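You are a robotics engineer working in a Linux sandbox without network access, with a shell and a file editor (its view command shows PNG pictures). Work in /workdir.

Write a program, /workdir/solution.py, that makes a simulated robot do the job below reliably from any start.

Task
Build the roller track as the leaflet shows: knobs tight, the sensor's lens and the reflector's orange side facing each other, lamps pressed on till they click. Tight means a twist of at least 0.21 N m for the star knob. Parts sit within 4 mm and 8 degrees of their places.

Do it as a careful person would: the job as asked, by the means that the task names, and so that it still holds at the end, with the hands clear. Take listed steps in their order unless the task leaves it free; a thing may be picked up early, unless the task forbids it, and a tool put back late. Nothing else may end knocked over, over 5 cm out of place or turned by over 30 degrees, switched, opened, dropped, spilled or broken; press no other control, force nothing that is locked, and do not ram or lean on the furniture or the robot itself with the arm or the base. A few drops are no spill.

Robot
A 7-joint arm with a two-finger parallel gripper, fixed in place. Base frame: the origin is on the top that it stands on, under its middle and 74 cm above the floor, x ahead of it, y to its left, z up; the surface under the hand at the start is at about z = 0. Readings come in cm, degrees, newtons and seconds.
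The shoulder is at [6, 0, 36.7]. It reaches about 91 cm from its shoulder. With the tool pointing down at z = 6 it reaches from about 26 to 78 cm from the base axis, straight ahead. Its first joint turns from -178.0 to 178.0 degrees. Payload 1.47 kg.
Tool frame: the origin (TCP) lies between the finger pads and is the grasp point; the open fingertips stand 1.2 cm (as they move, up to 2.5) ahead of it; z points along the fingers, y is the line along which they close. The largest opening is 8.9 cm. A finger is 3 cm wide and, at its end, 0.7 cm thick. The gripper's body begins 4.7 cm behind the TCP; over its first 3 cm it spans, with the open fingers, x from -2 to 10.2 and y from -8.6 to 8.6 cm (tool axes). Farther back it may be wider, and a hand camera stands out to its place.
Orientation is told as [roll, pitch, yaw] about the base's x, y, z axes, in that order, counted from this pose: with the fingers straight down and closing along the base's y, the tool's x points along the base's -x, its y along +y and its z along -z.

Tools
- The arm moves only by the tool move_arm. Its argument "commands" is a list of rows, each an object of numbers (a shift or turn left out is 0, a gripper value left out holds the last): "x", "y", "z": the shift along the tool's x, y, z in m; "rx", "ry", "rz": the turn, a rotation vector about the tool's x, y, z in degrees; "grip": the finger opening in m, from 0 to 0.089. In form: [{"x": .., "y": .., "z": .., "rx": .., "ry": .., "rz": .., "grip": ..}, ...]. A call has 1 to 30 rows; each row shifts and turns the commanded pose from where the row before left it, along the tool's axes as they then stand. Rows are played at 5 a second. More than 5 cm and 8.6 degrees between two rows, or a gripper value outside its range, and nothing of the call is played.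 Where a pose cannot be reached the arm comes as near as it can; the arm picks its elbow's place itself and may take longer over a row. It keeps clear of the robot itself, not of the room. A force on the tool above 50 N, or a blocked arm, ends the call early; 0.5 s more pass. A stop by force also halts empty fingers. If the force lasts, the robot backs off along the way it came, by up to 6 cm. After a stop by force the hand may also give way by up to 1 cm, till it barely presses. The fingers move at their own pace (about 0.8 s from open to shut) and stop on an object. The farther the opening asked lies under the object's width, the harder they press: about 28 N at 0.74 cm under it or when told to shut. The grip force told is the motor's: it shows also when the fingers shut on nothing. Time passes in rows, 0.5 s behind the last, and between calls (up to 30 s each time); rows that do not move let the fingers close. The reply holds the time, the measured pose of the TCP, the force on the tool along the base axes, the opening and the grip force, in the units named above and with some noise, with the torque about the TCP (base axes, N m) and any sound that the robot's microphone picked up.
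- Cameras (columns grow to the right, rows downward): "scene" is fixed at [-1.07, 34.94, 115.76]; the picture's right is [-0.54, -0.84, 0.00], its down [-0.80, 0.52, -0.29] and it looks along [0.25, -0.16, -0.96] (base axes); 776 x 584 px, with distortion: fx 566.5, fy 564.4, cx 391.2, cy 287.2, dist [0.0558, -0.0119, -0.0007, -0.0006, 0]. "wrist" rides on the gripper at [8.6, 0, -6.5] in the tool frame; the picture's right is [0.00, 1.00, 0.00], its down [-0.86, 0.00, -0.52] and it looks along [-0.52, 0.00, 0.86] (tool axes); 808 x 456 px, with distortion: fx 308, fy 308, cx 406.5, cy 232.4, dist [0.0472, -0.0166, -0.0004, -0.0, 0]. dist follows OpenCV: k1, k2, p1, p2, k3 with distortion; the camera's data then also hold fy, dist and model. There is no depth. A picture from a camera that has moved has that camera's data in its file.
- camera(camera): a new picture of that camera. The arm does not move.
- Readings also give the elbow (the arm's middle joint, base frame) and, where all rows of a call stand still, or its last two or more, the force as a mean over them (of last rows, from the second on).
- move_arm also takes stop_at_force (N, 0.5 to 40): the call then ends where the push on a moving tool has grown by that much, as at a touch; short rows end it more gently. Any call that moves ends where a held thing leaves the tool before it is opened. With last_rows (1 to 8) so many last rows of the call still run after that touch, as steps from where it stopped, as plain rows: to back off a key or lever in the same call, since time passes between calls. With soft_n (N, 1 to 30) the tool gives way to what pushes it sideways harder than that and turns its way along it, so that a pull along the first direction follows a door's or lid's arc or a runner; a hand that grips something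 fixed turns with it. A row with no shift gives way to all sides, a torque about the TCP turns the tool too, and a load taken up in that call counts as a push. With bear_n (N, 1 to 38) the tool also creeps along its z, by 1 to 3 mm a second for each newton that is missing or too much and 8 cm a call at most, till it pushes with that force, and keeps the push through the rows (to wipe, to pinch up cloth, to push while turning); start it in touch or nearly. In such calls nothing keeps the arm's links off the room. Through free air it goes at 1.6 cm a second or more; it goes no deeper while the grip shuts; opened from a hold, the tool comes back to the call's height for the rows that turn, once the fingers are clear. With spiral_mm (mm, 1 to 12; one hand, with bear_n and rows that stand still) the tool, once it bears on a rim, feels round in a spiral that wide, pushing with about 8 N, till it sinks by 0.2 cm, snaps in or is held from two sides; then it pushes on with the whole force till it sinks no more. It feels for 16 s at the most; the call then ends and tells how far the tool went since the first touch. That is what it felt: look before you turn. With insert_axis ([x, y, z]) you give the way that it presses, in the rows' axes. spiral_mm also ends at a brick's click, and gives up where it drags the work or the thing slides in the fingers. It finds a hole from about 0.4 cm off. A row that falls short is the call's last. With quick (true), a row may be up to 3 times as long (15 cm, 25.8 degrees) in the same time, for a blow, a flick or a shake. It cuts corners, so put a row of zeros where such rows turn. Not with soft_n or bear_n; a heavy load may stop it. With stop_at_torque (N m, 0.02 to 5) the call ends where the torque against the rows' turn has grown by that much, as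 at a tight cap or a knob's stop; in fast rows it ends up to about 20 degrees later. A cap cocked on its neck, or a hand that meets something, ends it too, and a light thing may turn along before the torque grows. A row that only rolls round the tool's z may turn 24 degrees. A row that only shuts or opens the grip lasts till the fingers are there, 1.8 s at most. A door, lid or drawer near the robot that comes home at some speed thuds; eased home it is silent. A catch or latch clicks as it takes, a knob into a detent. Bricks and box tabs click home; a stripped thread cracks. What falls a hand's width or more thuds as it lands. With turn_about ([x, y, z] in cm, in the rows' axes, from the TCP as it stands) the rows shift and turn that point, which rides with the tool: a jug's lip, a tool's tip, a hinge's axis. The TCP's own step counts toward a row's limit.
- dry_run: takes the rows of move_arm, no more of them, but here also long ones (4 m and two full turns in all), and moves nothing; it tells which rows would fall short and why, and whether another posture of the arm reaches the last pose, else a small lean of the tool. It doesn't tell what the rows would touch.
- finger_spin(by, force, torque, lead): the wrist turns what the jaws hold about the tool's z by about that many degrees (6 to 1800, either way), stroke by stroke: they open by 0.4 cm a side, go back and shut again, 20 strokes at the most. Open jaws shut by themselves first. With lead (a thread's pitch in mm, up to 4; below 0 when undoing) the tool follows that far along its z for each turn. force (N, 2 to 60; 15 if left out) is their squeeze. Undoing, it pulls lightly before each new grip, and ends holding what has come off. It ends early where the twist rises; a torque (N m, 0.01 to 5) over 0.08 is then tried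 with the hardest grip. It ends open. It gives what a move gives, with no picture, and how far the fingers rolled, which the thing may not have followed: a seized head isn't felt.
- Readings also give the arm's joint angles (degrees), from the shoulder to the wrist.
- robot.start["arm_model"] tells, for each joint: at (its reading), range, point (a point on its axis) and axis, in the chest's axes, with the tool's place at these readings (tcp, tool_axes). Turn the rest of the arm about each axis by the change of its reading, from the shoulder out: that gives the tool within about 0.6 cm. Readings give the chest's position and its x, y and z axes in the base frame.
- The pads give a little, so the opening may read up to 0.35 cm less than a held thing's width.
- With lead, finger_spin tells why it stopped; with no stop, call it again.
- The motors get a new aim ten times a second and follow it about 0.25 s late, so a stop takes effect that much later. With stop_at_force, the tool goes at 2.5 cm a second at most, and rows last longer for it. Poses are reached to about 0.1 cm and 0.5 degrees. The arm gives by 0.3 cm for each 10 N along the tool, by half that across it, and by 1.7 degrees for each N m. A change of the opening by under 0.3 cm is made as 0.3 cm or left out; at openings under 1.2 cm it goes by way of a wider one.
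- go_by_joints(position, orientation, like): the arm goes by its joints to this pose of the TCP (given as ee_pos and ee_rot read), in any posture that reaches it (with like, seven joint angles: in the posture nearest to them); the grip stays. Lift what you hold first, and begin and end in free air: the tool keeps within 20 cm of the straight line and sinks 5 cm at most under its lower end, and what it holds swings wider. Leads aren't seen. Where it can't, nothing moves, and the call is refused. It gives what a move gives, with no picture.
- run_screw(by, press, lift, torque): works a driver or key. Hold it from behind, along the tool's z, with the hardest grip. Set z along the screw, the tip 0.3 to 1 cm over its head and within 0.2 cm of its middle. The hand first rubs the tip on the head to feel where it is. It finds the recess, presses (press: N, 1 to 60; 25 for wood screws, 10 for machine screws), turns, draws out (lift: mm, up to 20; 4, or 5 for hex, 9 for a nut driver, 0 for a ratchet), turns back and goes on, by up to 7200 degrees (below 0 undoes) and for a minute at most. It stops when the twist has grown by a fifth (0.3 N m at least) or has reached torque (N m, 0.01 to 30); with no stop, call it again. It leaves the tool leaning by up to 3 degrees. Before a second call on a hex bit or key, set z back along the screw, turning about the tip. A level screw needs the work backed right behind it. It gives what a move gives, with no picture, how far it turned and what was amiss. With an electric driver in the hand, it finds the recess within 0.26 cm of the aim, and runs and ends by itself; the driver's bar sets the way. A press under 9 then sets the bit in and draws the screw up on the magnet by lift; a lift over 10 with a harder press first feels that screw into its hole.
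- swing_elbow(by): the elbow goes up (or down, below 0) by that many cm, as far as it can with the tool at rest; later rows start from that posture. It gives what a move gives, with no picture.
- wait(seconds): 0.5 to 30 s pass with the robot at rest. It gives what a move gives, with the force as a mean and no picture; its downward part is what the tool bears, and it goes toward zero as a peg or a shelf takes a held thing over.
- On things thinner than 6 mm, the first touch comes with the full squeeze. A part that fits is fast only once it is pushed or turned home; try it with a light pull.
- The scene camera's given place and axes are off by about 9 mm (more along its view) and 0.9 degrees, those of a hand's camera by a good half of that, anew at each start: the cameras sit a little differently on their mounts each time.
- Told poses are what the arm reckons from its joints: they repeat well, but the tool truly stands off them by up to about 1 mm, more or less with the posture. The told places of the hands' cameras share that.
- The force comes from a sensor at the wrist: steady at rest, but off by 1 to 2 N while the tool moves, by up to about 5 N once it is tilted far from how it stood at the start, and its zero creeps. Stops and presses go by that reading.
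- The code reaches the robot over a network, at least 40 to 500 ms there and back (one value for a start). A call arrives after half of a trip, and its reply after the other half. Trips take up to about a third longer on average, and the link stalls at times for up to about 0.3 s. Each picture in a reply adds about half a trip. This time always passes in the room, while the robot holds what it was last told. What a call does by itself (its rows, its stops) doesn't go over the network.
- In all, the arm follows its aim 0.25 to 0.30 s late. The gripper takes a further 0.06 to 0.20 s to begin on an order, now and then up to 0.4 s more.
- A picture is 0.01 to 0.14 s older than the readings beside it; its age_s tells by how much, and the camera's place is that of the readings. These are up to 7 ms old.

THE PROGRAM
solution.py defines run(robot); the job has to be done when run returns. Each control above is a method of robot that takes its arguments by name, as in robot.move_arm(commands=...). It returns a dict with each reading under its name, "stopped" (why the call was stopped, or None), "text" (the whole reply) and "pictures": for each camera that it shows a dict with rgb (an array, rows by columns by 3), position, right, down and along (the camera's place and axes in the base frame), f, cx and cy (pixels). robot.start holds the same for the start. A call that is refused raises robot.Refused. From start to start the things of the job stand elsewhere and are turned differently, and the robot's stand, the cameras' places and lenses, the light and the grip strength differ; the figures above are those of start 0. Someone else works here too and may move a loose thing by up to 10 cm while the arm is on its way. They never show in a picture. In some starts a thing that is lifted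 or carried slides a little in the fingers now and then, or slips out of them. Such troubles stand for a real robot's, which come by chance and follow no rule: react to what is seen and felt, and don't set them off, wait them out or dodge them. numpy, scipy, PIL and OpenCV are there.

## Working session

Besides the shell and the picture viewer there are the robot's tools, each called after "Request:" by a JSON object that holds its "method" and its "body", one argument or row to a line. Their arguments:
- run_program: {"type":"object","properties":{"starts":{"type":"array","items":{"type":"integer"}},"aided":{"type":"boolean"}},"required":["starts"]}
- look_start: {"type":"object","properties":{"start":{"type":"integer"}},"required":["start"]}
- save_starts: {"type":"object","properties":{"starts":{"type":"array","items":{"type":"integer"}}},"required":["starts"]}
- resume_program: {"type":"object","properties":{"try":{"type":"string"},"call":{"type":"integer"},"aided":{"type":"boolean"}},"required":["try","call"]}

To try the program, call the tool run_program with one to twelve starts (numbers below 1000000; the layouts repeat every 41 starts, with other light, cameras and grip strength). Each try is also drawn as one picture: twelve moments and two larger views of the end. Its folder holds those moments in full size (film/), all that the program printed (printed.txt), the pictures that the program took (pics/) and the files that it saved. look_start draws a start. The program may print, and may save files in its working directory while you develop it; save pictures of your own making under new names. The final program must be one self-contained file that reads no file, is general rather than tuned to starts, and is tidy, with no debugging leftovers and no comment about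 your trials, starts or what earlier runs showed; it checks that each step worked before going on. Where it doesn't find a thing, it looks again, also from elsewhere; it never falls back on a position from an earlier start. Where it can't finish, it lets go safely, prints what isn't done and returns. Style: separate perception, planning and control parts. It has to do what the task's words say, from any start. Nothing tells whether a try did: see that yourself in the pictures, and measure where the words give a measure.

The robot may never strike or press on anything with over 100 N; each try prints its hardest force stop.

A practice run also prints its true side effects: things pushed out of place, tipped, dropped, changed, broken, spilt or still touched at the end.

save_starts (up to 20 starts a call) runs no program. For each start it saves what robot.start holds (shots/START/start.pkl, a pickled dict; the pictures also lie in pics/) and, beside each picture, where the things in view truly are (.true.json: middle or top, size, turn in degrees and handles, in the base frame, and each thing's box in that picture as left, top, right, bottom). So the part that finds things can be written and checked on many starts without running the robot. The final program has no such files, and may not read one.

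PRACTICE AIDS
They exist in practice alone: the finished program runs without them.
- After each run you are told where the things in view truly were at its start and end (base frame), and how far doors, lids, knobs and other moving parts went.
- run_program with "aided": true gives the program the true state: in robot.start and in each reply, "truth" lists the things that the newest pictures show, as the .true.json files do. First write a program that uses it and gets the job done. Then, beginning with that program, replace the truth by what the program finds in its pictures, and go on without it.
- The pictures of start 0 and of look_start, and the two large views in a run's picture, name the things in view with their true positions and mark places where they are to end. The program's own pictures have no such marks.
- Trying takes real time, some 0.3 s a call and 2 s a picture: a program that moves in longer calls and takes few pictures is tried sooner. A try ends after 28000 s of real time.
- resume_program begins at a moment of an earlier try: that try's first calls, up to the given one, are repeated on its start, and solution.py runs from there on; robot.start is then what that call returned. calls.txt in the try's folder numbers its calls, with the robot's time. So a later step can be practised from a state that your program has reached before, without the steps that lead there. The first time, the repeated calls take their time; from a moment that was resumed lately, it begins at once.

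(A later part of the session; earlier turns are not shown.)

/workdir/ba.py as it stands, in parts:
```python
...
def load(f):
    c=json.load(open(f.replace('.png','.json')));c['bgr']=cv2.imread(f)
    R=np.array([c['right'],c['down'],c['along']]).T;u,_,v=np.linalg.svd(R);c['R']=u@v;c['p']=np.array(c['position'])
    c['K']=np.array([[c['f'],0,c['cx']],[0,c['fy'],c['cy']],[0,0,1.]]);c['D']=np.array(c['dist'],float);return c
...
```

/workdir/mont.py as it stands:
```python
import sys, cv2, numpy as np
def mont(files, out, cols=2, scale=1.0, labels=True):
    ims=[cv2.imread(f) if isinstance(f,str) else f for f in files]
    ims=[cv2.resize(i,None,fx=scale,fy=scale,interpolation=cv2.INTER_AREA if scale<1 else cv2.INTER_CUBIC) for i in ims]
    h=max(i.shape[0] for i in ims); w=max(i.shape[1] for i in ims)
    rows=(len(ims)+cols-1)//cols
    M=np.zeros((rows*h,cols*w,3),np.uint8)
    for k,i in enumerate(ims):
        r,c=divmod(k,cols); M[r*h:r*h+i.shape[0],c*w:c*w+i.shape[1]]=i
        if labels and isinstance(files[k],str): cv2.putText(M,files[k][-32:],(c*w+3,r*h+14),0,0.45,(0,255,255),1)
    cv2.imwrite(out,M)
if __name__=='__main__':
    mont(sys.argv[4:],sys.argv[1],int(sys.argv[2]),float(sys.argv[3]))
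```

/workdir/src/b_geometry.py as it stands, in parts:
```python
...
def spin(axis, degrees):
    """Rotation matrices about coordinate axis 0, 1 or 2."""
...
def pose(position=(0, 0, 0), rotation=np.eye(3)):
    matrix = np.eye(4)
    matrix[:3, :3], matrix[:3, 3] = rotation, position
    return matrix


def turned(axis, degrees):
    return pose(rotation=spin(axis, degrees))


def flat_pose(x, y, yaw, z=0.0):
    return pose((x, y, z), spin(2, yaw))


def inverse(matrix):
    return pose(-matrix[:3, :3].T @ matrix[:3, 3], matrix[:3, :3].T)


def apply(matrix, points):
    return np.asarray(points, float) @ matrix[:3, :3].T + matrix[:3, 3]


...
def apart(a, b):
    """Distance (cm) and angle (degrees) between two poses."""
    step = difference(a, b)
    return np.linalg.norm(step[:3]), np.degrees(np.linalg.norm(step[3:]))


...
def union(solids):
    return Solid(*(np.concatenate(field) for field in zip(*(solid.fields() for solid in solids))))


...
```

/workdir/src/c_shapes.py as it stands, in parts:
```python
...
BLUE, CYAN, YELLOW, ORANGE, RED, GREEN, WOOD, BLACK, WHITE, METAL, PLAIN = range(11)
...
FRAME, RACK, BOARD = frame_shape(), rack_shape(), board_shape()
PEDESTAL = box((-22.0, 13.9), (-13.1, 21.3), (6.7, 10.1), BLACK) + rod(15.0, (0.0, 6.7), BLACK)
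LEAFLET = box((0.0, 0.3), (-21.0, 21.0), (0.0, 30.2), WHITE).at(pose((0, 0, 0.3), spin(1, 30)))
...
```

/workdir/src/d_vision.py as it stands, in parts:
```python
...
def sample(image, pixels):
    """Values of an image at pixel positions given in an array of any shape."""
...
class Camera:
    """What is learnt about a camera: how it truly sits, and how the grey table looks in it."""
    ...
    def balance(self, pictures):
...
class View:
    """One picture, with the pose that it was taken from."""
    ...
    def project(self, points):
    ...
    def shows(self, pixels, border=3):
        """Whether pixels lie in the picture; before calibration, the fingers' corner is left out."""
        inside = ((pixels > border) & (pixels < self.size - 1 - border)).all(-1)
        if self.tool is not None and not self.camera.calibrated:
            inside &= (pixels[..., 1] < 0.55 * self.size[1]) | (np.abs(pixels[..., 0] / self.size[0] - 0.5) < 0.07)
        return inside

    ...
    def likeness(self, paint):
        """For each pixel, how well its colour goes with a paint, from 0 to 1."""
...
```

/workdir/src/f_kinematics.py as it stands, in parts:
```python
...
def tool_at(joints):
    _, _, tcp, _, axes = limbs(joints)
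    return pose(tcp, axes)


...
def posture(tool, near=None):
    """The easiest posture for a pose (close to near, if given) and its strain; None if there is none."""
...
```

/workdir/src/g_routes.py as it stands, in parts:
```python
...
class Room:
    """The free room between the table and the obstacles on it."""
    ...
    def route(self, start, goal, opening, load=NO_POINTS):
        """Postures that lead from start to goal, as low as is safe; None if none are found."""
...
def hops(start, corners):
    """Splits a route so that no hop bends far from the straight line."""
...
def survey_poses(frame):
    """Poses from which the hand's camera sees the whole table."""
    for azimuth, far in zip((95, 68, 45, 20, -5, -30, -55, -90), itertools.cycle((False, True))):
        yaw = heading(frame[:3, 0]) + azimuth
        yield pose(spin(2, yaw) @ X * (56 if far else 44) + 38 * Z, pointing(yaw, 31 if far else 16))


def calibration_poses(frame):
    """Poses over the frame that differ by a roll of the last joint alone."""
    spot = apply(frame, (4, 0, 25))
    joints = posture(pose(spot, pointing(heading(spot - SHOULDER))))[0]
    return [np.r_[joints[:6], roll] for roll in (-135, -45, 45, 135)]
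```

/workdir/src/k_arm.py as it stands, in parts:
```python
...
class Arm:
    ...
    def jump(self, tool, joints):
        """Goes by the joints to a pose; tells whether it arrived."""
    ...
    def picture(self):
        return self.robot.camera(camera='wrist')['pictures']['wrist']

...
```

View /workdir/v/m.png

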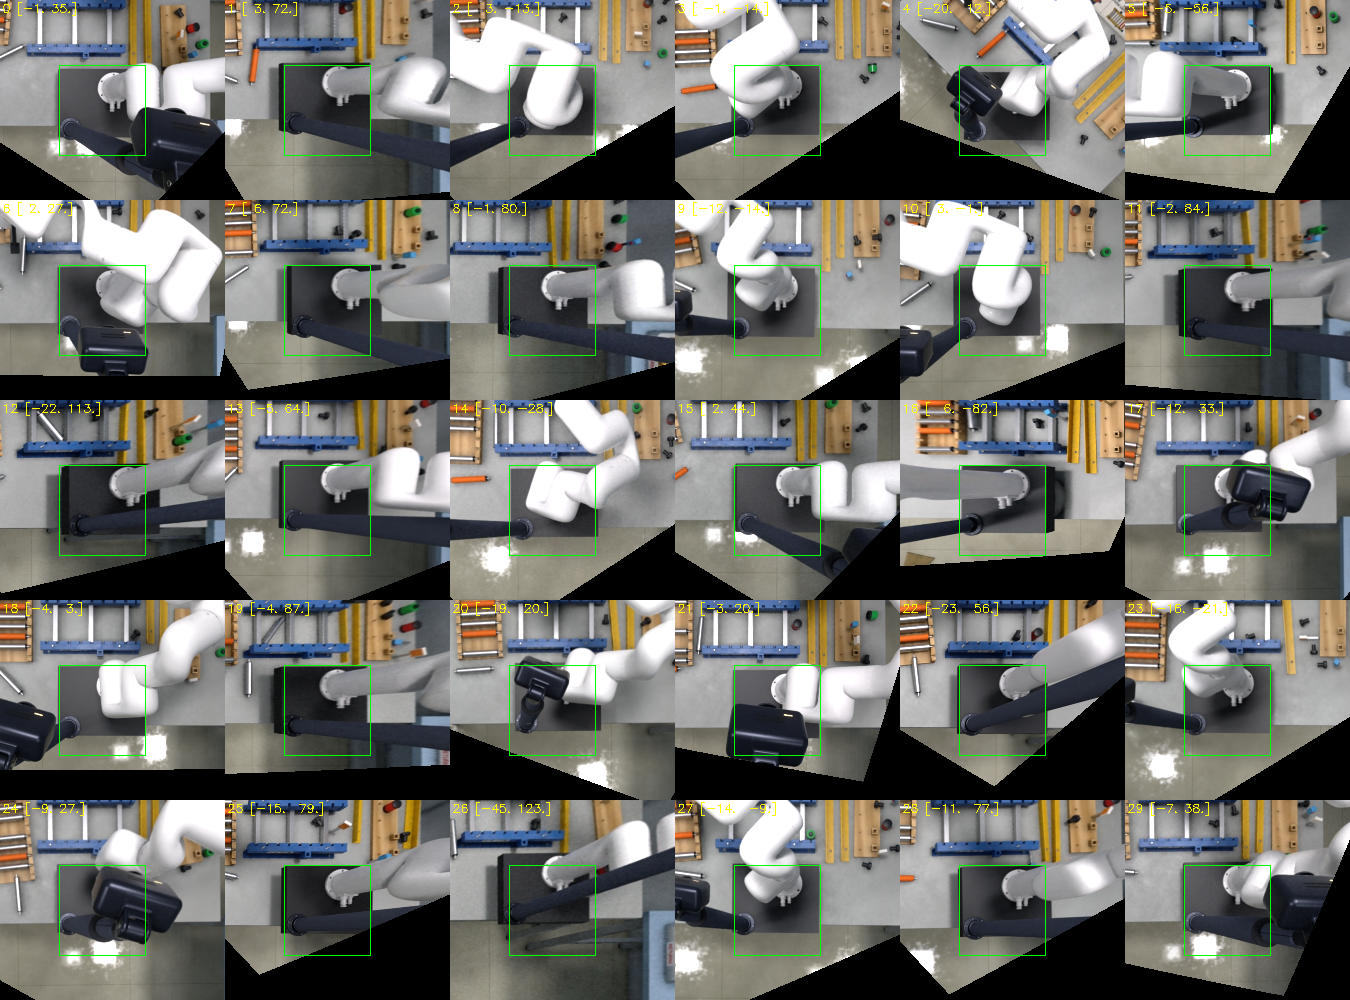

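```bash
cd /workdir && python3 - <<'E'
s=open('src/c_shapes.py').read()
s=s.replace("PEDESTAL = box((-22.0, 13.9), (-13.1, 21.3), (6.7, 10.1), BLACK) + rod(15.0, (0.0, 6.7), BLACK)",
"PEDESTAL = union([box((-15.0, 13.9), (-13.1, 21.3), (6.7, 10.1), BLACK), rod(13.0, (0.0, 6.7), BLACK),\n                  rod(4.0, (10.1, 120.0), BLACK, (-11.0, 17.0))])")
open('src/c_shapes.py','w').write(s)
E
cat > src/e_finding.py <<'E'


# ======================================================================================
# Perception: finding the frame, the holders and the parts
# ======================================================================================

CELL = 0.5


class Plot:
    """A level grid on which the evidence of several views is gathered."""

    def __init__(self, centre, half_x, half_y):
        self.centre = centre
        self.cells = np.stack(np.meshgrid(np.arange(-half_x, half_x, CELL), np.arange(-half_y, half_y, CELL), [0.0],
                                          indexing='ij'), -1)[:, :, 0]

    def points(self, height):
        return apply(self.centre, self.cells + height * Z)

    def best_matches(self, evidence, template, size, count, apart_by, turns=180):
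        """Flat poses where a template, a function of |x| and |y|, agrees best with the evidence."""
        steps = np.arange(-size, size + CELL / 2, CELL)
        offsets = np.stack(np.meshgrid(steps, steps, indexing='ij'), -1)
        yaws = np.arange(0, turns, 3.0)
        scores = []
        for yaw in yaws:
            kernel = template(*np.abs(np.moveaxis(offsets @ spin(2, yaw)[:2, :2], -1, 0))).astype(np.float32)
            scores.append(cv2.filter2D(evidence.astype(np.float32), -1, kernel / kernel[kernel > 0].sum(),
                                       borderType=cv2.BORDER_CONSTANT))
        best, turn, matches = np.max(scores, 0), np.argmax(scores, 0), []
        for _ in range(count):
            cell = np.unravel_index(best.argmax(), best.shape)
            place = flat_pose(*self.cells[cell][:2], yaws[turn[cell]])
            matches.append((best[cell], self.centre @ place))
            best[(np.abs(apply(inverse(place), self.cells)[..., :2]) < apart_by).all(-1)] = -np.inf
        return matches


def spot_frame(views):
    """Roughly where the frame's two blue bars are, its x pointing away from the robot, and how sure that is."""
    plot = Plot(pose((30, 0, 0)), 55, 75)
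    points, seen, blue = plot.points(5.5), 0.3, 0.0
    for view in views:
        pixels = view.project(points)
        seen, blue = seen + view.shows(pixels), blue + view.shows(pixels) * sample(view.likeness(BLUE), pixels)
    score, frame = plot.best_matches(np.sqrt(blue / seen), lambda x, y: np.where(
        (np.abs(x - 9.6) < 1.8) & (y < 20.5), 1, -0.4 * ((np.abs(x - 9.6) < 5) & (y < 24))), 28, 1, 1)[0]
    return (frame if frame[:3, 0] @ frame[:3, 3] > 0 else frame @ turned(2, 180)), score
E
cat > solution.py <<'E'
import sys
sys.path.insert(0,'/workdir')
from dev import *
def run(robot):
    a=Arm(robot);cam=Camera();p=robot.start['pictures']['scene'];cam.balance([p['rgb']])
    F,sc=spot_frame([View(p,cam)])
    room=Room(union([box((-45,45),(-70,70),(0,14),PLAIN).at(F),box((24,60),(-90,90),(0,28),PLAIN).at(F),box((41,60),(-120,120),(0,200),PLAIN).at(F),PEDESTAL]))
    out=[]
    for tag,g in [('cal',q) for q in calibration_poses(F)]+[('survey',posture(T)[0]) for T in survey_poses(F)]:
        for q in hops(a.joints,room.route(a.joints,g,8.9)):
            if not a.jump(tool_at(q),q): print('refused',q,a.joints,getattr(a,'refusal',''))
        p=dict(a.picture());p['rgb']=cv2.imencode('.png',np.ascontiguousarray(p['rgb']))[1].tobytes()
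        out.append(dict(tag=tag,pic=p,tool=a.tool,joints=a.joints,opening=a.opening))
    pickle.dump(dict(views=out,seat=a.seat,frame=F),open('survey.pkl','wb'))
E
cat > v/t.py <<'E'
from dev import *
fr=pickle.load(open('v/frames.pkl','rb'))
for n in range(30):
    s=pickle.load(open(f'shots/{n}/start.pkl','rb'));c=Camera();p=s['pictures']['scene'];c.balance([p['rgb']]);v=View(p,c)
    F,sc=spot_frame([v]);print(n,np.round(apart(F,fr[n]),1),round(sc,2),end=' | ')
E
time ./py v/t.py
```

```text
0 [0.3 0.2] 0.68 | 1 [0.7 0.1] 0.65 | 2 [0.1 0.8] 0.43 | 3 [0.7 1.9] 0.3 | 4 [0.6 0.3] 0.25 | 5 [0.8 0.1] 0.61 | 6 [0.7 0.1] 0.34 | 7 [1.5 0.5] 0.65 | 8 [0.4 0.6] 0.65 | 9 [0.3 2.2] 0.39 | 10 [0.3 0. ] 0.4 | 11 [1.1 0. ] 0.59 | 12 [1.5 0.8] 0.53 | 13 [0.1 0.4] 0.63 | 14 [0.7 0.2] 0.54 | 15 [0.4 0. ] 0.68 | 16 [1.  2.6] 0.63 | 17 [0.8 2.7] 0.65 | 18 [0.2 0.3] 0.66 | 19 [0.6 2.7] 0.58 | 20 [0.4 0.5] 0.68 | 21 [0.6 0.1] 0.67 | 22 [0.7 0.3] 0.52 | 23 [0.6 0.5] 0.46 | 24 [0.3 0.5] 0.55 | 25 [1.4 3.3] 0.57 | 26 [0.6 0.5] 0.54 | 27 [0.6 0.6] 0.29 | 28 [0.7 1.6] 0.62 | 29 [0.6 2.3] 0.65 | 
real	0m7.641s
user	0m7.345s
sys	0m0.248s
```

Request:
{"method": "run_program", "body": {
  "starts": [1,3,4,5,6,8,9,12,19,22,26,28],
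  "aided": true
}}

```text
start 1: the program ran to its end; ended at 29 s after 26 calls; force stops 0; side effects: none; picture: runs/018_start1/film.png
truly, at the start (base frame, cm): steel roller middle [19.8, 44.5, 2.4], turned 3.0 degrees; steel roller middle [24.0, 44.7, 2.4], turned 3.0 degrees; steel roller middle [9.5, 43.8, 1.2], turned 158.0 degrees; steel roller middle [36.6, 45.3, 2.4], turned 3.0 degrees; steel roller middle [45.0, 45.7, 2.4], turned 3.0 degrees; steel roller middle [59.5, 48.2, 1.2], turned 12.0 degrees; brake roller middle [13.8, 29.4, 1.4], turned -97.0 degrees; brake roller middle [40.8, 45.5, 2.4], turned 3.0 degrees; end stop middle [52.6, 46.1, 4.3], turned 3.0 degrees; guide rail middle [29.7, -17.2, 1.2], turned 2.0 degrees; guide rail middle [35.5, -22.9, 1.2], turned 0.0 degrees; parcel sensor middle [17.3, -37.7, 1.0], turned -62.0 degrees; reflector middle [41.6, -42.6, 4.0], turned 20.0 degrees; star knob middle [47.2, -43.8, 1.5], turned -47.0 degrees; star knob middle [36.5, -45.8, 1.5], turned 118.0 degrees; star knob middle [47.0, -1.3, 1.5], turned 87.0 degrees
truly, at the end (base frame, cm): steel roller middle [19.8, 44.5, 2.4], turned 3.0 degrees; steel roller middle [24.0, 44.7, 2.4], turned 3.0 degrees; steel roller middle [9.5, 43.8, 1.2], turned 158.0 degrees; steel roller middle [36.6, 45.3, 2.4], turned 3.0 degrees; steel roller middle [45.0, 45.7, 2.4], turned 3.0 degrees; steel roller middle [59.5, 48.2, 1.2], turned 12.0 degrees; brake roller middle [13.8, 29.4, 1.4], turned -97.0 degrees; brake roller middle [40.8, 45.5, 2.4], turned 3.0 degrees; end stop middle [52.6, 46.1, 4.3], turned 3.0 degrees; guide rail middle [29.7, -17.2, 1.2], turned 2.0 degrees; guide rail middle [35.5, -22.9,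 1.2], turned 0.0 degrees; parcel sensor middle [17.3, -37.7, 1.0], turned -62.0 degrees; reflector middle [41.6, -42.6, 4.0], turned 20.0 degrees; star knob middle [47.2, -43.8, 1.5], turned -47.0 degrees; star knob middle [36.5, -45.8, 1.5], turned 118.0 degrees; star knob middle [47.0, -1.3, 1.5], turned 87.0 degrees

start 3: the program ran to its end; ended at 38 s after 26 calls; force stops 0; side effects: none; picture: runs/018_start3/film.png
truly, at the start (base frame, cm): steel roller middle [16.3, 40.1, 2.4], turned 3.0 degrees; steel roller middle [20.5, 40.3, 2.4], turned 3.0 degrees; steel roller middle [28.9, 40.7, 2.4], turned 3.0 degrees; steel roller middle [55.6, 39.3, 1.2], turned 0.0 degrees; steel roller middle [41.4, 41.3, 2.4], turned 3.0 degrees; steel roller middle [45.6, 41.5, 2.4], turned 3.0 degrees; brake roller middle [24.7, 40.5, 2.4], turned 3.0 degrees; brake roller middle [4.8, 38.1, 1.3], turned 9.0 degrees; end stop middle [49.0, 41.6, 4.3], turned 3.0 degrees; guide rail middle [36.4, -21.4, 1.2], turned 1.0 degrees; guide rail middle [36.9, -28.7, 1.2], turned 2.0 degrees; parcel sensor middle [20.2, -46.5, 4.0], turned -111.0 degrees; reflector middle [38.5, -39.7, 5.2], turned -114.0 degrees; star knob middle [32.2, -47.6, 1.5], turned 142.0 degrees; star knob middle [33.6, -14.7, 1.5], turned -126.0 degrees; star knob middle [9.6, -32.0, 1.5], turned 140.0 degrees
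truly, at the end (base frame, cm): steel roller middle [16.3, 40.1, 2.4], turned 3.0 degrees; steel roller middle [20.5, 40.3, 2.4], turned 3.0 degrees; steel roller middle [28.9, 40.7, 2.4], turned 3.0 degrees; steel roller middle [55.6, 39.3, 1.2], turned 0.0 degrees; steel roller middle [41.4, 41.3, 2.4], turned 3.0 degrees; steel roller middle [45.6, 41.5, 2.4], turned 3.0 degrees; brake roller middle [24.7, 40.5, 2.4], turned 3.0 degrees; brake roller middle [4.8, 38.1, 1.3], turned 9.0 degrees; end stop middle [49.0, 41.6, 4.3], turned 3.0 degrees; guide rail middle [36.4, -21.4, 1.2], turned 1.0 degrees; guide rail middle [36.9, -28.7, 1.2], turned 2.0 degrees; parcel sensor middle [20.2, -46.5, 4.0], turned -111.0 degrees; reflector middle [38.5, -39.7, 5.2], turned -114.0 degrees; star knob middle [32.2, -47.6, 1.5], turned 142.0 degrees; star knob middle [33.6, -14.7, 1.5], turned -126.0 degrees; star knob middle [9.6, -32.0, 1.5], turned 140.0 degrees

start 4: the program ran to its end; ended at 31 s after 27 calls; force stops 0; side effects: none; picture: runs/018_start4/film.png
truly, at the start (base frame, cm): steel roller middle [36.2, 33.4, 1.2], turned 166.0 degrees; steel roller middle [43.1, 20.6, 2.4], turned -45.0 degrees; steel roller middle [49.1, 14.7, 2.4], turned -45.0 degrees; steel roller middle [52.1, 11.7, 2.4], turned -45.0 degrees; steel roller middle [58.1, 5.8, 2.4], turned -45.0 degrees; steel roller middle [73.9, -11.8, 1.2], turned -178.0 degrees; brake roller middle [27.8, 10.8, 1.2], turned 42.0 degrees; brake roller middle [55.1, 8.8, 2.4], turned -45.0 degrees; end stop middle [63.5, 0.5, 4.3], turned -45.0 degrees; guide rail middle [14.7, -38.6, 1.2], turned -44.0 degrees; guide rail middle [8.4, -39.8, 1.2], turned -45.0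 degrees; parcel sensor middle [-17.3, -44.8, 4.0], turned 135.0 degrees; reflector middle [24.7, -57.8, 4.0], turned -25.0 degrees; star knob middle [-13.0, -28.8, 1.5], turned 160.0 degrees; star knob middle [22.4, -17.9, 1.5], turned 116.0 degrees; star knob middle [30.0, -41.1, 1.5], turned 3.0 degrees
truly, at the end (base frame, cm): steel roller middle [36.2, 33.4, 1.2], turned 166.0 degrees; steel roller middle [43.1, 20.6, 2.4], turned -45.0 degrees; steel roller middle [49.1, 14.7, 2.4], turned -45.0 degrees; steel roller middle [52.1, 11.7, 2.4], turned -45.0 degrees; steel roller middle [58.1, 5.8, 2.4], turned -45.0 degrees; steel roller middle [73.9, -11.8, 1.2], turned -178.0 degrees; brake roller middle [27.8, 10.8, 1.2], turned 42.0 degrees; brake roller middle [55.1, 8.8, 2.4], turned -45.0 degrees; end stop middle [63.5, 0.5, 4.3], turned -45.0 degrees; guide rail middle [14.7, -38.6, 1.2], turned -44.0 degrees; guide rail middle [8.4, -39.8, 1.2], turned -45.0 degrees; parcel sensor middle [-17.3, -44.8, 4.0], turned 135.0 degrees; reflector middle [24.7, -57.8, 4.0], turned -25.0 degrees; star knob middle [-13.0, -28.8, 1.5], turned 160.0 degrees; star knob middle [30.0, -41.1, 1.5], turned 3.0 degrees; star knob middle [20.1, -32.4, 1.5], turned 118.0 degrees

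start 5: the program ran to its end; ended at 53 s after 30 calls; force stops 0; side effects: none; picture: runs/018_start5/film.png
truly, at the start (base frame, cm): steel roller middle [25.5, 50.1, 1.2], turned 0.0 degrees; steel roller middle [33.4, 49.8, 2.4], turned 2.0 degrees; steel roller middle [41.8, 50.2, 2.4], turned 2.0 degrees; steel roller middle [37.7, 36.3, 1.2], turned 85.0 degrees; steel roller middle [54.4, 50.7, 2.4], turned 2.0 degrees; steel roller middle [58.6, 50.9, 2.4], turned 2.0 degrees; brake roller middle [37.6, 50.0, 2.4], turned 2.0 degrees; brake roller middle [50.2, 50.6, 2.4], turned 2.0 degrees; end stop middle [62.0, 51.1, 4.3], turned 2.0 degrees; guide rail middle [49.3, 13.4, 1.2], turned 92.0 degrees; guide rail middle [35.5, -17.9, 1.2], turned 0.0 degrees; parcel sensor middle [32.2, -4.3, 4.0], turned 4.0 degrees; reflector middle [55.7, -23.4, 4.0], turned 103.0 degrees; star knob middle [13.9, -31.2, 1.5], turned 40.0 degrees; star knob middle [43.1, -12.2, 1.5], turned 4.0 degrees; star knob middle [26.7, 5.8, 1.5], turned -106.0 degrees
truly, at the end (base frame, cm): steel roller middle [41.8, 50.2, 2.4], turned 2.0 degrees; steel roller middle [37.7, 36.3, 1.2], turned 85.0 degrees; steel roller middle [54.4, 50.7, 2.4], turned 2.0 degrees; steel roller middle [58.6, 50.9, 2.4], turned 2.0 degrees; brake roller middle [37.6, 50.0, 2.4], turned 2.0 degrees; brake roller middle [50.2, 50.6, 2.4], turned 2.0 degrees; end stop middle [62.0, 51.1, 4.3], turned 2.0 degrees; guide rail middle [49.3, 13.4, 1.2], turned 92.0 degrees; guide rail middle [35.5, -17.9, 1.2], turned 0.0 degrees; parcel sensor middle [32.2, -4.3, 4.0], turned 4.0 degrees; reflector middle [55.7, -23.4, 4.0], turned 103.0 degrees; star knob middle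 [13.9, -31.2, 1.5], turned 40.0 degrees; star knob middle [43.1, -12.2, 1.5], turned 4.0 degrees; star knob middle [26.7, 5.8, 1.5], turned -106.0 degrees; star knob middle [48.9, -40.1, 1.5], turned -169.0 degrees; signal lamp middle [36.8, -36.9, 2.1], turned -95.0 degrees

start 6: the program ran to its end; ended at 29 s after 26 calls; force stops 0; side effects: none; picture: runs/018_start6/film.png
truly, at the start (base frame, cm): steel roller middle [9.9, 53.2, 1.2], turned 148.0 degrees; steel roller middle [31.1, 51.6, 2.4], turned 2.0 degrees; steel roller middle [39.5, 51.9, 2.4], turned 2.0 degrees; steel roller middle [19.9, 36.2, 1.2], turned -94.0 degrees; steel roller middle [52.1, 52.3, 2.4], turned 2.0 degrees; steel roller middle [56.3, 52.5, 2.4], turned 2.0 degrees; brake roller middle [35.3, 51.7, 2.4], turned 2.0 degrees; brake roller middle [47.0, 28.4, 1.2], turned 1.0 degrees; end stop middle [59.7, 52.6, 4.3], turned 2.0 degrees; guide rail middle [35.7, -12.2, 1.2], turned -2.0 degrees; guide rail middle [35.5, -17.9, 1.2], turned 0.0 degrees; parcel sensor middle [49.1, -39.3, 4.0], turned 179.0 degrees; reflector middle [51.9, -27.7, 4.0], turned -52.0 degrees; star knob middle [38.5, -4.7, 1.5], turned 94.0 degrees; star knob middle [37.4, -40.7, 1.5], turned 41.0 degrees; star knob middle [50.5, -2.8, 1.5], turned -127.0 degrees
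truly, at the end (base frame, cm): steel roller middle [9.9, 53.2, 1.2], turned 148.0 degrees; steel roller middle [31.1, 51.6, 2.4], turned 2.0 degrees; steel roller middle [39.5, 51.9, 2.4], turned 2.0 degrees; steel roller middle [19.9, 36.2, 1.2], turned -94.0 degrees; steel roller middle [52.1, 52.3, 2.4], turned 2.0 degrees; steel roller middle [56.3, 52.5, 2.4], turned 2.0 degrees; brake roller middle [35.3, 51.7, 2.4], turned 2.0 degrees; brake roller middle [47.0, 28.4, 1.2], turned 1.0 degrees; end stop middle [59.7, 52.6, 4.3], turned 2.0 degrees; guide rail middle [35.7, -12.2, 1.2], turned -2.0 degrees; guide rail middle [35.5, -17.9, 1.2], turned 0.0 degrees; parcel sensor middle [49.1, -39.3, 4.0], turned 179.0 degrees; reflector middle [51.9, -27.7, 4.0], turned -52.0 degrees; star knob middle [38.5, -4.7, 1.5], turned 94.0 degrees; star knob middle [37.4, -40.7, 1.5], turned 41.0 degrees; star knob middle [50.5, -2.8, 1.5], turned -127.0 degrees

start 8: the program ran to its end; ended at 32 s after 26 calls; force stops 0; side effects: none; picture: runs/018_start8/film.png
truly, at the start (base frame, cm): steel roller middle [9.3, 60.0, 1.2], turned 37.0 degrees; steel roller middle [23.6, 56.7, 2.4], turned -2.0 degrees; steel roller middle [32.0, 56.4, 2.4], turned -2.0 degrees; steel roller middle [36.2, 56.2, 2.4], turned -2.0 degrees; steel roller middle [44.6, 56.0, 2.4], turned -2.0 degrees; steel roller middle [60.4, 55.6, 1.2], turned 7.0 degrees; brake roller middle [27.8, 56.5, 2.4], turned -2.0 degrees; brake roller middle [40.4, 56.1, 2.4], turned -2.0 degrees; end stop middle [52.2, 55.7, 4.3], turned -2.0 degrees; guide rail middle [33.2, -6.1, 1.2], turned 4.0 degrees; guide rail middle [37.1, -13.0, 1.2], turned -1.0 degrees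; parcel sensor middle [25.3, -36.3, 4.0], turned -156.0 degrees; reflector middle [52.0, -27.4, 4.0], turned -158.0 degrees; star knob middle [45.8, -34.9, 1.5], turned 28.0 degrees; star knob middle [16.1, -29.9, 1.5], turned 157.0 degrees; star knob middle [52.1, -19.6, 1.5], turned -13.0 degrees
truly, at the end (base frame, cm): steel roller middle [9.3, 60.0, 1.2], turned 37.0 degrees; steel roller middle [23.6, 56.7, 2.4], turned -2.0 degrees; steel roller middle [32.0, 56.4, 2.4], turned -2.0 degrees; steel roller middle [36.2, 56.2, 2.4], turned -2.0 degrees; steel roller middle [44.6, 56.0, 2.4], turned -2.0 degrees; steel roller middle [60.4, 55.6, 1.2], turned 7.0 degrees; brake roller middle [27.8, 56.5, 2.4], turned -2.0 degrees; brake roller middle [40.4, 56.1, 2.4], turned -2.0 degrees; end stop middle [52.2, 55.7, 4.3], turned -2.0 degrees; guide rail middle [33.2, -6.1, 1.2], turned 4.0 degrees; guide rail middle [37.1, -13.0, 1.2], turned -1.0 degrees; reflector middle [52.0, -27.4, 4.0], turned -158.0 degrees; star knob middle [45.8, -34.9, 1.5], turned 28.0 degrees; star knob middle [16.1, -29.9, 1.5], turned 157.0 degrees; star knob middle [12.0, -26.9, 1.5], turned 161.0 degrees; star knob middle [52.1, -19.6, 1.5], turned -13.0 degrees

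start 9: the program ran to its end; ended at 31 s after 26 calls; force stops 0; side effects: none; picture: runs/018_start9/film.png
truly, at the start (base frame, cm): steel roller middle [8.7, 44.6, 1.2], turned 156.0 degrees; steel roller middle [21.2, 45.1, 2.4], turned 12.0 degrees; steel roller middle [29.5, 46.8, 2.4], turned 12.0 degrees; steel roller middle [32.8, 15.4, 1.2], turned 80.0 degrees; steel roller middle [60.4, 43.3, 1.2], turned -163.0 degrees; steel roller middle [45.9, 50.2, 2.4], turned 12.0 degrees; brake roller middle [25.3, 46.0, 2.4], turned 12.0 degrees; brake roller middle [37.7, 48.5, 2.4], turned 12.0 degrees; end stop middle [49.2, 50.9, 4.3], turned 12.0 degrees; guide rail middle [32.9, -17.7, 1.2], turned 0.0 degrees; guide rail middle [38.8, -23.6, 1.2], turned 0.0 degrees; parcel sensor middle [12.1, -27.0, 4.0], turned -155.0 degrees; reflector middle [16.3, -31.1, 4.0], turned 8.0 degrees; star knob middle [55.4, -35.5, 1.5], turned 94.0 degrees; star knob middle [28.3, -38.9, 2.7], turned 96.0 degrees; star knob middle [27.1, -30.4, 2.7], turned 22.0 degrees
truly, at the end (base frame, cm): steel roller middle [8.7, 44.6, 1.2], turned 156.0 degrees; steel roller middle [21.2, 45.1, 2.4], turned 12.0 degrees; steel roller middle [29.5, 46.8, 2.4], turned 12.0 degrees; steel roller middle [32.8, 15.4, 1.2], turned 80.0 degrees; steel roller middle [60.4, 43.3, 1.2], turned -163.0 degrees; steel roller middle [45.9, 50.2, 2.4], turned 12.0 degrees; brake roller middle [25.3, 46.0, 2.4], turned 12.0 degrees; brake roller middle [37.7, 48.5, 2.4], turned 12.0 degrees; end stop middle [49.2, 50.9, 4.3], turned 12.0 degrees; guide rail middle [32.9, -17.7, 1.2], turned 0.0 degrees; guide rail middle [38.8, -23.6, 1.2], turned 0.0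 degrees; parcel sensor middle [12.1, -27.0, 4.0], turned -155.0 degrees; reflector middle [16.3, -31.1, 4.0], turned 8.0 degrees; star knob middle [55.4, -35.5, 1.5], turned 94.0 degrees; star knob middle [28.3, -38.9, 2.7], turned 96.0 degrees; star knob middle [27.1, -30.4, 2.7], turned 22.0 degrees

start 12: the program ran to its end; ended at 43 s after 26 calls; force stops 0; side effects: none; picture: runs/018_start12/film.png
truly, at the start (base frame, cm): steel roller middle [9.9, 48.4, 1.2], turned 17.0 degrees; steel roller middle [33.0, 21.4, 1.2], turned 129.0 degrees; steel roller middle [34.4, 53.0, 2.4], turned 4.0 degrees; steel roller middle [38.6, 53.3, 2.4], turned 4.0 degrees; steel roller middle [47.0, 53.9, 2.4], turned 4.0 degrees; steel roller middle [61.0, 50.9, 1.2], turned 4.0 degrees; brake roller middle [30.2, 52.7, 2.4], turned 4.0 degrees; brake roller middle [42.8, 53.6, 2.4], turned 4.0 degrees; end stop middle [54.6, 54.4, 4.3], turned 4.0 degrees; guide rail middle [29.1, -10.3, 1.2], turned -3.0 degrees; guide rail middle [34.3, -17.9, 1.2], turned 1.0 degrees; parcel sensor middle [30.6, -39.3, 4.0], turned 120.0 degrees; reflector middle [31.6, -28.6, 5.2], turned 135.0 degrees; star knob middle [37.3, 2.3, 1.5], turned 165.0 degrees; star knob middle [55.2, -24.7, 1.5], turned -150.0 degrees; star knob middle [38.1, -19.3, 2.3], turned 86.0 degrees
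truly, at the end (base frame, cm): steel roller middle [9.9, 48.4, 1.2], turned 17.0 degrees; steel roller middle [33.0, 21.4, 1.2], turned 129.0 degrees; steel roller middle [34.4, 53.0, 2.4], turned 4.0 degrees; steel roller middle [38.6, 53.3, 2.4], turned 4.0 degrees; steel roller middle [47.0, 53.9, 2.4], turned 4.0 degrees; steel roller middle [61.0, 50.9, 1.2], turned 4.0 degrees; brake roller middle [30.2, 52.7, 2.4], turned 4.0 degrees; brake roller middle [42.8, 53.6, 2.4], turned 4.0 degrees; end stop middle [54.6, 54.4, 4.3], turned 4.0 degrees; guide rail middle [29.1, -10.3, 1.2], turned -3.0 degrees; guide rail middle [34.3, -17.9, 1.2], turned 1.0 degrees; parcel sensor middle [30.6, -39.3, 4.0], turned 120.0 degrees; reflector middle [31.6, -28.6, 5.2], turned 135.0 degrees; star knob middle [14.8, -37.1, 1.5], turned 29.0 degrees; star knob middle [37.3, 2.3, 1.5], turned 165.0 degrees; star knob middle [55.2, -24.7, 1.5], turned -150.0 degrees

start 19: the program ran to its end; ended at 34 s after 26 calls; force stops 0; side effects: none; picture: runs/018_start19/film.png
truly, at the start (base frame, cm): steel roller middle [19.0, 43.5, 2.4], turned 0.0 degrees; steel roller middle [9.8, 45.7, 1.2], turned -147.0 degrees; steel roller middle [10.8, 27.9, 1.2], turned -90.0 degrees; steel roller middle [32.1, 17.0, 1.2], turned 54.0 degrees; steel roller middle [44.2, 43.5, 2.4], turned 0.0 degrees; steel roller middle [48.4, 43.5, 2.4], turned 0.0 degrees; brake roller middle [27.4, 43.5, 2.4], turned 0.0 degrees; brake roller middle [55.0, 45.8, 1.2], turned -6.0 degrees; end stop middle [51.8, 43.5, 4.3], turned 0.0 degrees; guide rail middle [36.9, -16.9, 1.2], turned 2.0 degrees; guide rail middle [35.5, -22.9, 1.2], turned 0.0 degrees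; parcel sensor middle [27.0, -42.1, 1.0], turned -98.0 degrees; reflector middle [20.5, -40.3, 4.0], turned -166.0 degrees; star knob middle [45.2, -33.7, 2.7], turned 45.0 degrees; star knob middle [39.1, -34.1, 2.7], turned -139.0 degrees; star knob middle [52.8, -40.2, 1.5], turned -1.0 degrees
truly, at the end (base frame, cm): steel roller middle [19.0, 43.5, 2.4], turned 0.0 degrees; steel roller middle [9.8, 45.7, 1.2], turned -147.0 degrees; steel roller middle [10.8, 27.9, 1.2], turned -90.0 degrees; steel roller middle [32.1, 17.0, 1.2], turned 54.0 degrees; steel roller middle [44.2, 43.5, 2.4], turned 0.0 degrees; steel roller middle [48.4, 43.5, 2.4], turned 0.0 degrees; brake roller middle [27.4, 43.5, 2.4], turned 0.0 degrees; brake roller middle [55.0, 45.8, 1.2], turned -6.0 degrees; end stop middle [51.8, 43.5, 4.3], turned 0.0 degrees; guide rail middle [36.9, -16.9, 1.2], turned 2.0 degrees; guide rail middle [35.5, -22.9, 1.2], turned 0.0 degrees; parcel sensor middle [27.0, -42.1, 1.0], turned -98.0 degrees; reflector middle [20.5, -40.3, 4.0], turned -166.0 degrees; star knob middle [45.2, -33.7, 2.7], turned 45.0 degrees; star knob middle [13.6, -39.2, 1.5], turned -72.0 degrees; star knob middle [39.1, -34.1, 2.7], turned -139.0 degrees

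start 22: the program ran to its end; ended at 29 s after 26 calls; force stops 0; side effects: none; picture: runs/018_start22/film.png
truly, at the start (base frame, cm): steel roller middle [12.1, 37.4, 1.7], turned 98.0 degrees; steel roller middle [23.6, 39.3, 2.4], turned 5.0 degrees; steel roller middle [32.0, 40.1, 2.4], turned 5.0 degrees; steel roller middle [36.1, 40.5, 2.4], turned 5.0 degrees; steel roller middle [59.3, 41.5, 1.2], turned 2.0 degrees; steel roller middle [48.7, 41.7, 2.4], turned 5.0 degrees; brake roller middle [27.8, 39.7, 2.4], turned 5.0 degrees; brake roller middle [40.3, 40.9, 2.4], turned 5.0 degrees; end stop middle [52.1, 42.0, 4.3], turned 5.0 degrees; guide rail middle [38.0, -21.2, 1.2], turned -2.0 degrees; guide rail middle [35.5, -27.9, 1.2], turned 0.0 degrees; reflector middle [49.7, -31.9, 4.0], turned 12.0 degrees; star knob middle [43.1, -37.3, 2.7], turned 159.0 degrees; star knob middle [52.2, -42.0, 1.3], turned 26.0 degrees; star knob middle [48.1, -6.7, 1.5], turned -129.0 degrees; star knob middle [29.9, -6.4, 1.5], turned -17.0 degrees
truly, at the end (base frame, cm): steel roller middle [12.1, 37.4, 1.7], turned 98.0 degrees; steel roller middle [23.6, 39.3, 2.4], turned 5.0 degrees; steel roller middle [32.0, 40.1, 2.4], turned 5.0 degrees; steel roller middle [36.1, 40.5, 2.4], turned 5.0 degrees; steel roller middle [59.3, 41.5, 1.2], turned 2.0 degrees; steel roller middle [48.7, 41.7, 2.4], turned 5.0 degrees; brake roller middle [27.8, 39.7, 2.4], turned 5.0 degrees; brake roller middle [40.3, 40.9, 2.4], turned 5.0 degrees; end stop middle [52.1, 42.0, 4.3], turned 5.0 degrees; guide rail middle [38.0, -21.2, 1.2], turned -2.0 degrees; guide rail middle [35.5, -27.9, 1.2], turned 0.0 degrees; reflector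 middle [49.7, -31.9, 4.0], turned 12.0 degrees; star knob middle [43.1, -37.3, 2.7], turned 159.0 degrees; star knob middle [52.2, -42.0, 1.3], turned 26.0 degrees; star knob middle [48.1, -6.7, 1.5], turned -129.0 degrees; star knob middle [29.9, -6.4, 1.5], turned -17.0 degrees

start 26: the program ran to its end; ended at 29 s after 26 calls; force stops 0; side effects: none; picture: runs/018_start26/film.png
truly, at the start (base frame, cm): steel roller middle [17.0, 44.8, 1.7], turned 102.0 degrees; steel roller middle [24.2, 36.5, 1.2], turned -86.0 degrees; steel roller middle [36.3, 54.5, 2.4], turned 13.0 degrees; steel roller middle [40.4, 55.4, 2.4], turned 13.0 degrees; steel roller middle [48.5, 57.4, 2.4], turned 13.0 degrees; steel roller middle [52.6, 58.3, 2.4], turned 13.0 degrees; brake roller middle [22.3, 56.2, 2.0], turned 78.0 degrees; brake roller middle [44.5, 56.4, 2.4], turned 13.0 degrees; end stop middle [55.9, 59.1, 4.3], turned 13.0 degrees; guide rail middle [27.2, -11.9, 1.2], turned -1.0 degrees; guide rail middle [48.6, 14.6, 1.2], turned 91.0 degrees; parcel sensor middle [38.9, -27.4, 5.2], turned -47.0 degrees; star knob middle [29.3, 2.0, 1.5], turned 166.0 degrees; star knob middle [52.3, -29.1, 1.5], turned 27.0 degrees; star knob middle [38.3, 3.6, 1.5], turned -99.0 degrees; star knob middle [57.9, -10.1, 1.5], turned 156.0 degrees
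truly, at the end (base frame, cm): steel roller middle [17.0, 44.8, 1.7], turned 102.0 degrees; steel roller middle [24.2, 36.5, 1.2], turned -86.0 degrees; steel roller middle [36.3, 54.5, 2.4], turned 13.0 degrees; steel roller middle [40.4, 55.4, 2.4], turned 13.0 degrees; steel roller middle [48.5, 57.4, 2.4], turned 13.0 degrees; steel roller middle [52.6, 58.3, 2.4], turned 13.0 degrees; brake roller middle [22.3, 56.2, 2.0], turned 78.0 degrees; brake roller middle [44.5, 56.4, 2.4], turned 13.0 degrees; end stop middle [55.9, 59.1, 4.3], turned 13.0 degrees; guide rail middle [27.2, -11.9, 1.2], turned -1.0 degrees; guide rail middle [48.6, 14.6, 1.2], turned 91.0 degrees; parcel sensor middle [38.9, -27.4, 5.2], turned -47.0 degrees; reflector middle [12.5, -38.7, 4.0], turned 158.0 degrees; star knob middle [29.3, 2.0, 1.5], turned 166.0 degrees; star knob middle [52.3, -29.1, 1.5], turned 27.0 degrees; star knob middle [38.3, 3.6, 1.5], turned -99.0 degrees

start 28: the program ran to its end; ended at 28 s after 26 calls; force stops 0; side effects: none; picture: runs/018_start28/film.png
truly, at the start (base frame, cm): steel roller middle [28.0, 46.7, 2.4], turned -2.0 degrees; steel roller middle [32.2, 46.5, 2.4], turned -2.0 degrees; steel roller middle [40.6, 46.2, 2.4], turned -2.0 degrees; steel roller middle [44.8, 46.0, 2.4], turned -2.0 degrees; steel roller middle [53.2, 45.6, 2.4], turned -2.0 degrees; steel roller middle [57.4, 45.5, 2.4], turned -2.0 degrees; brake roller middle [11.3, 45.1, 1.2], turned -1.0 degrees; brake roller middle [49.0, 45.8, 2.4], turned -2.0 degrees; end stop middle [60.8, 45.3, 4.3], turned -2.0 degrees; guide rail middle [36.0, -17.7, 1.2], turned 3.0 degrees; guide rail middle [35.5, -22.9, 1.2], turned 0.0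 degrees; parcel sensor middle [17.2, -12.0, 1.0], turned 13.0 degrees; reflector middle [35.2, -37.5, 5.2], turned 147.0 degrees; star knob middle [47.6, -36.6, 2.7], turned -171.0 degrees; star knob middle [47.6, -0.3, 1.5], turned -27.0 degrees; star knob middle [33.9, -28.3, 2.7], turned 113.0 degrees
truly, at the end (base frame, cm): steel roller middle [28.0, 46.7, 2.4], turned -2.0 degrees; steel roller middle [32.2, 46.5, 2.4], turned -2.0 degrees; steel roller middle [40.6, 46.2, 2.4], turned -2.0 degrees; steel roller middle [44.8, 46.0, 2.4], turned -2.0 degrees; steel roller middle [53.2, 45.6, 2.4], turned -2.0 degrees; steel roller middle [57.4, 45.5, 2.4], turned -2.0 degrees; brake roller middle [11.3, 45.1, 1.2], turned -1.0 degrees; brake roller middle [49.0, 45.8, 2.4], turned -2.0 degrees; end stop middle [60.8, 45.3, 4.3], turned -2.0 degrees; guide rail middle [36.0, -17.7, 1.2], turned 3.0 degrees; guide rail middle [35.5, -22.9, 1.2], turned 0.0 degrees; parcel sensor middle [17.2, -12.0, 1.0], turned 13.0 degrees; reflector middle [35.2, -37.5, 5.2], turned 147.0 degrees; star knob middle [47.6, -36.6, 2.7], turned -171.0 degrees; star knob middle [13.9, -38.6, 1.5], turned 73.0 degrees; star knob middle [47.6, -0.3, 1.5], turned -27.0 degrees
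```

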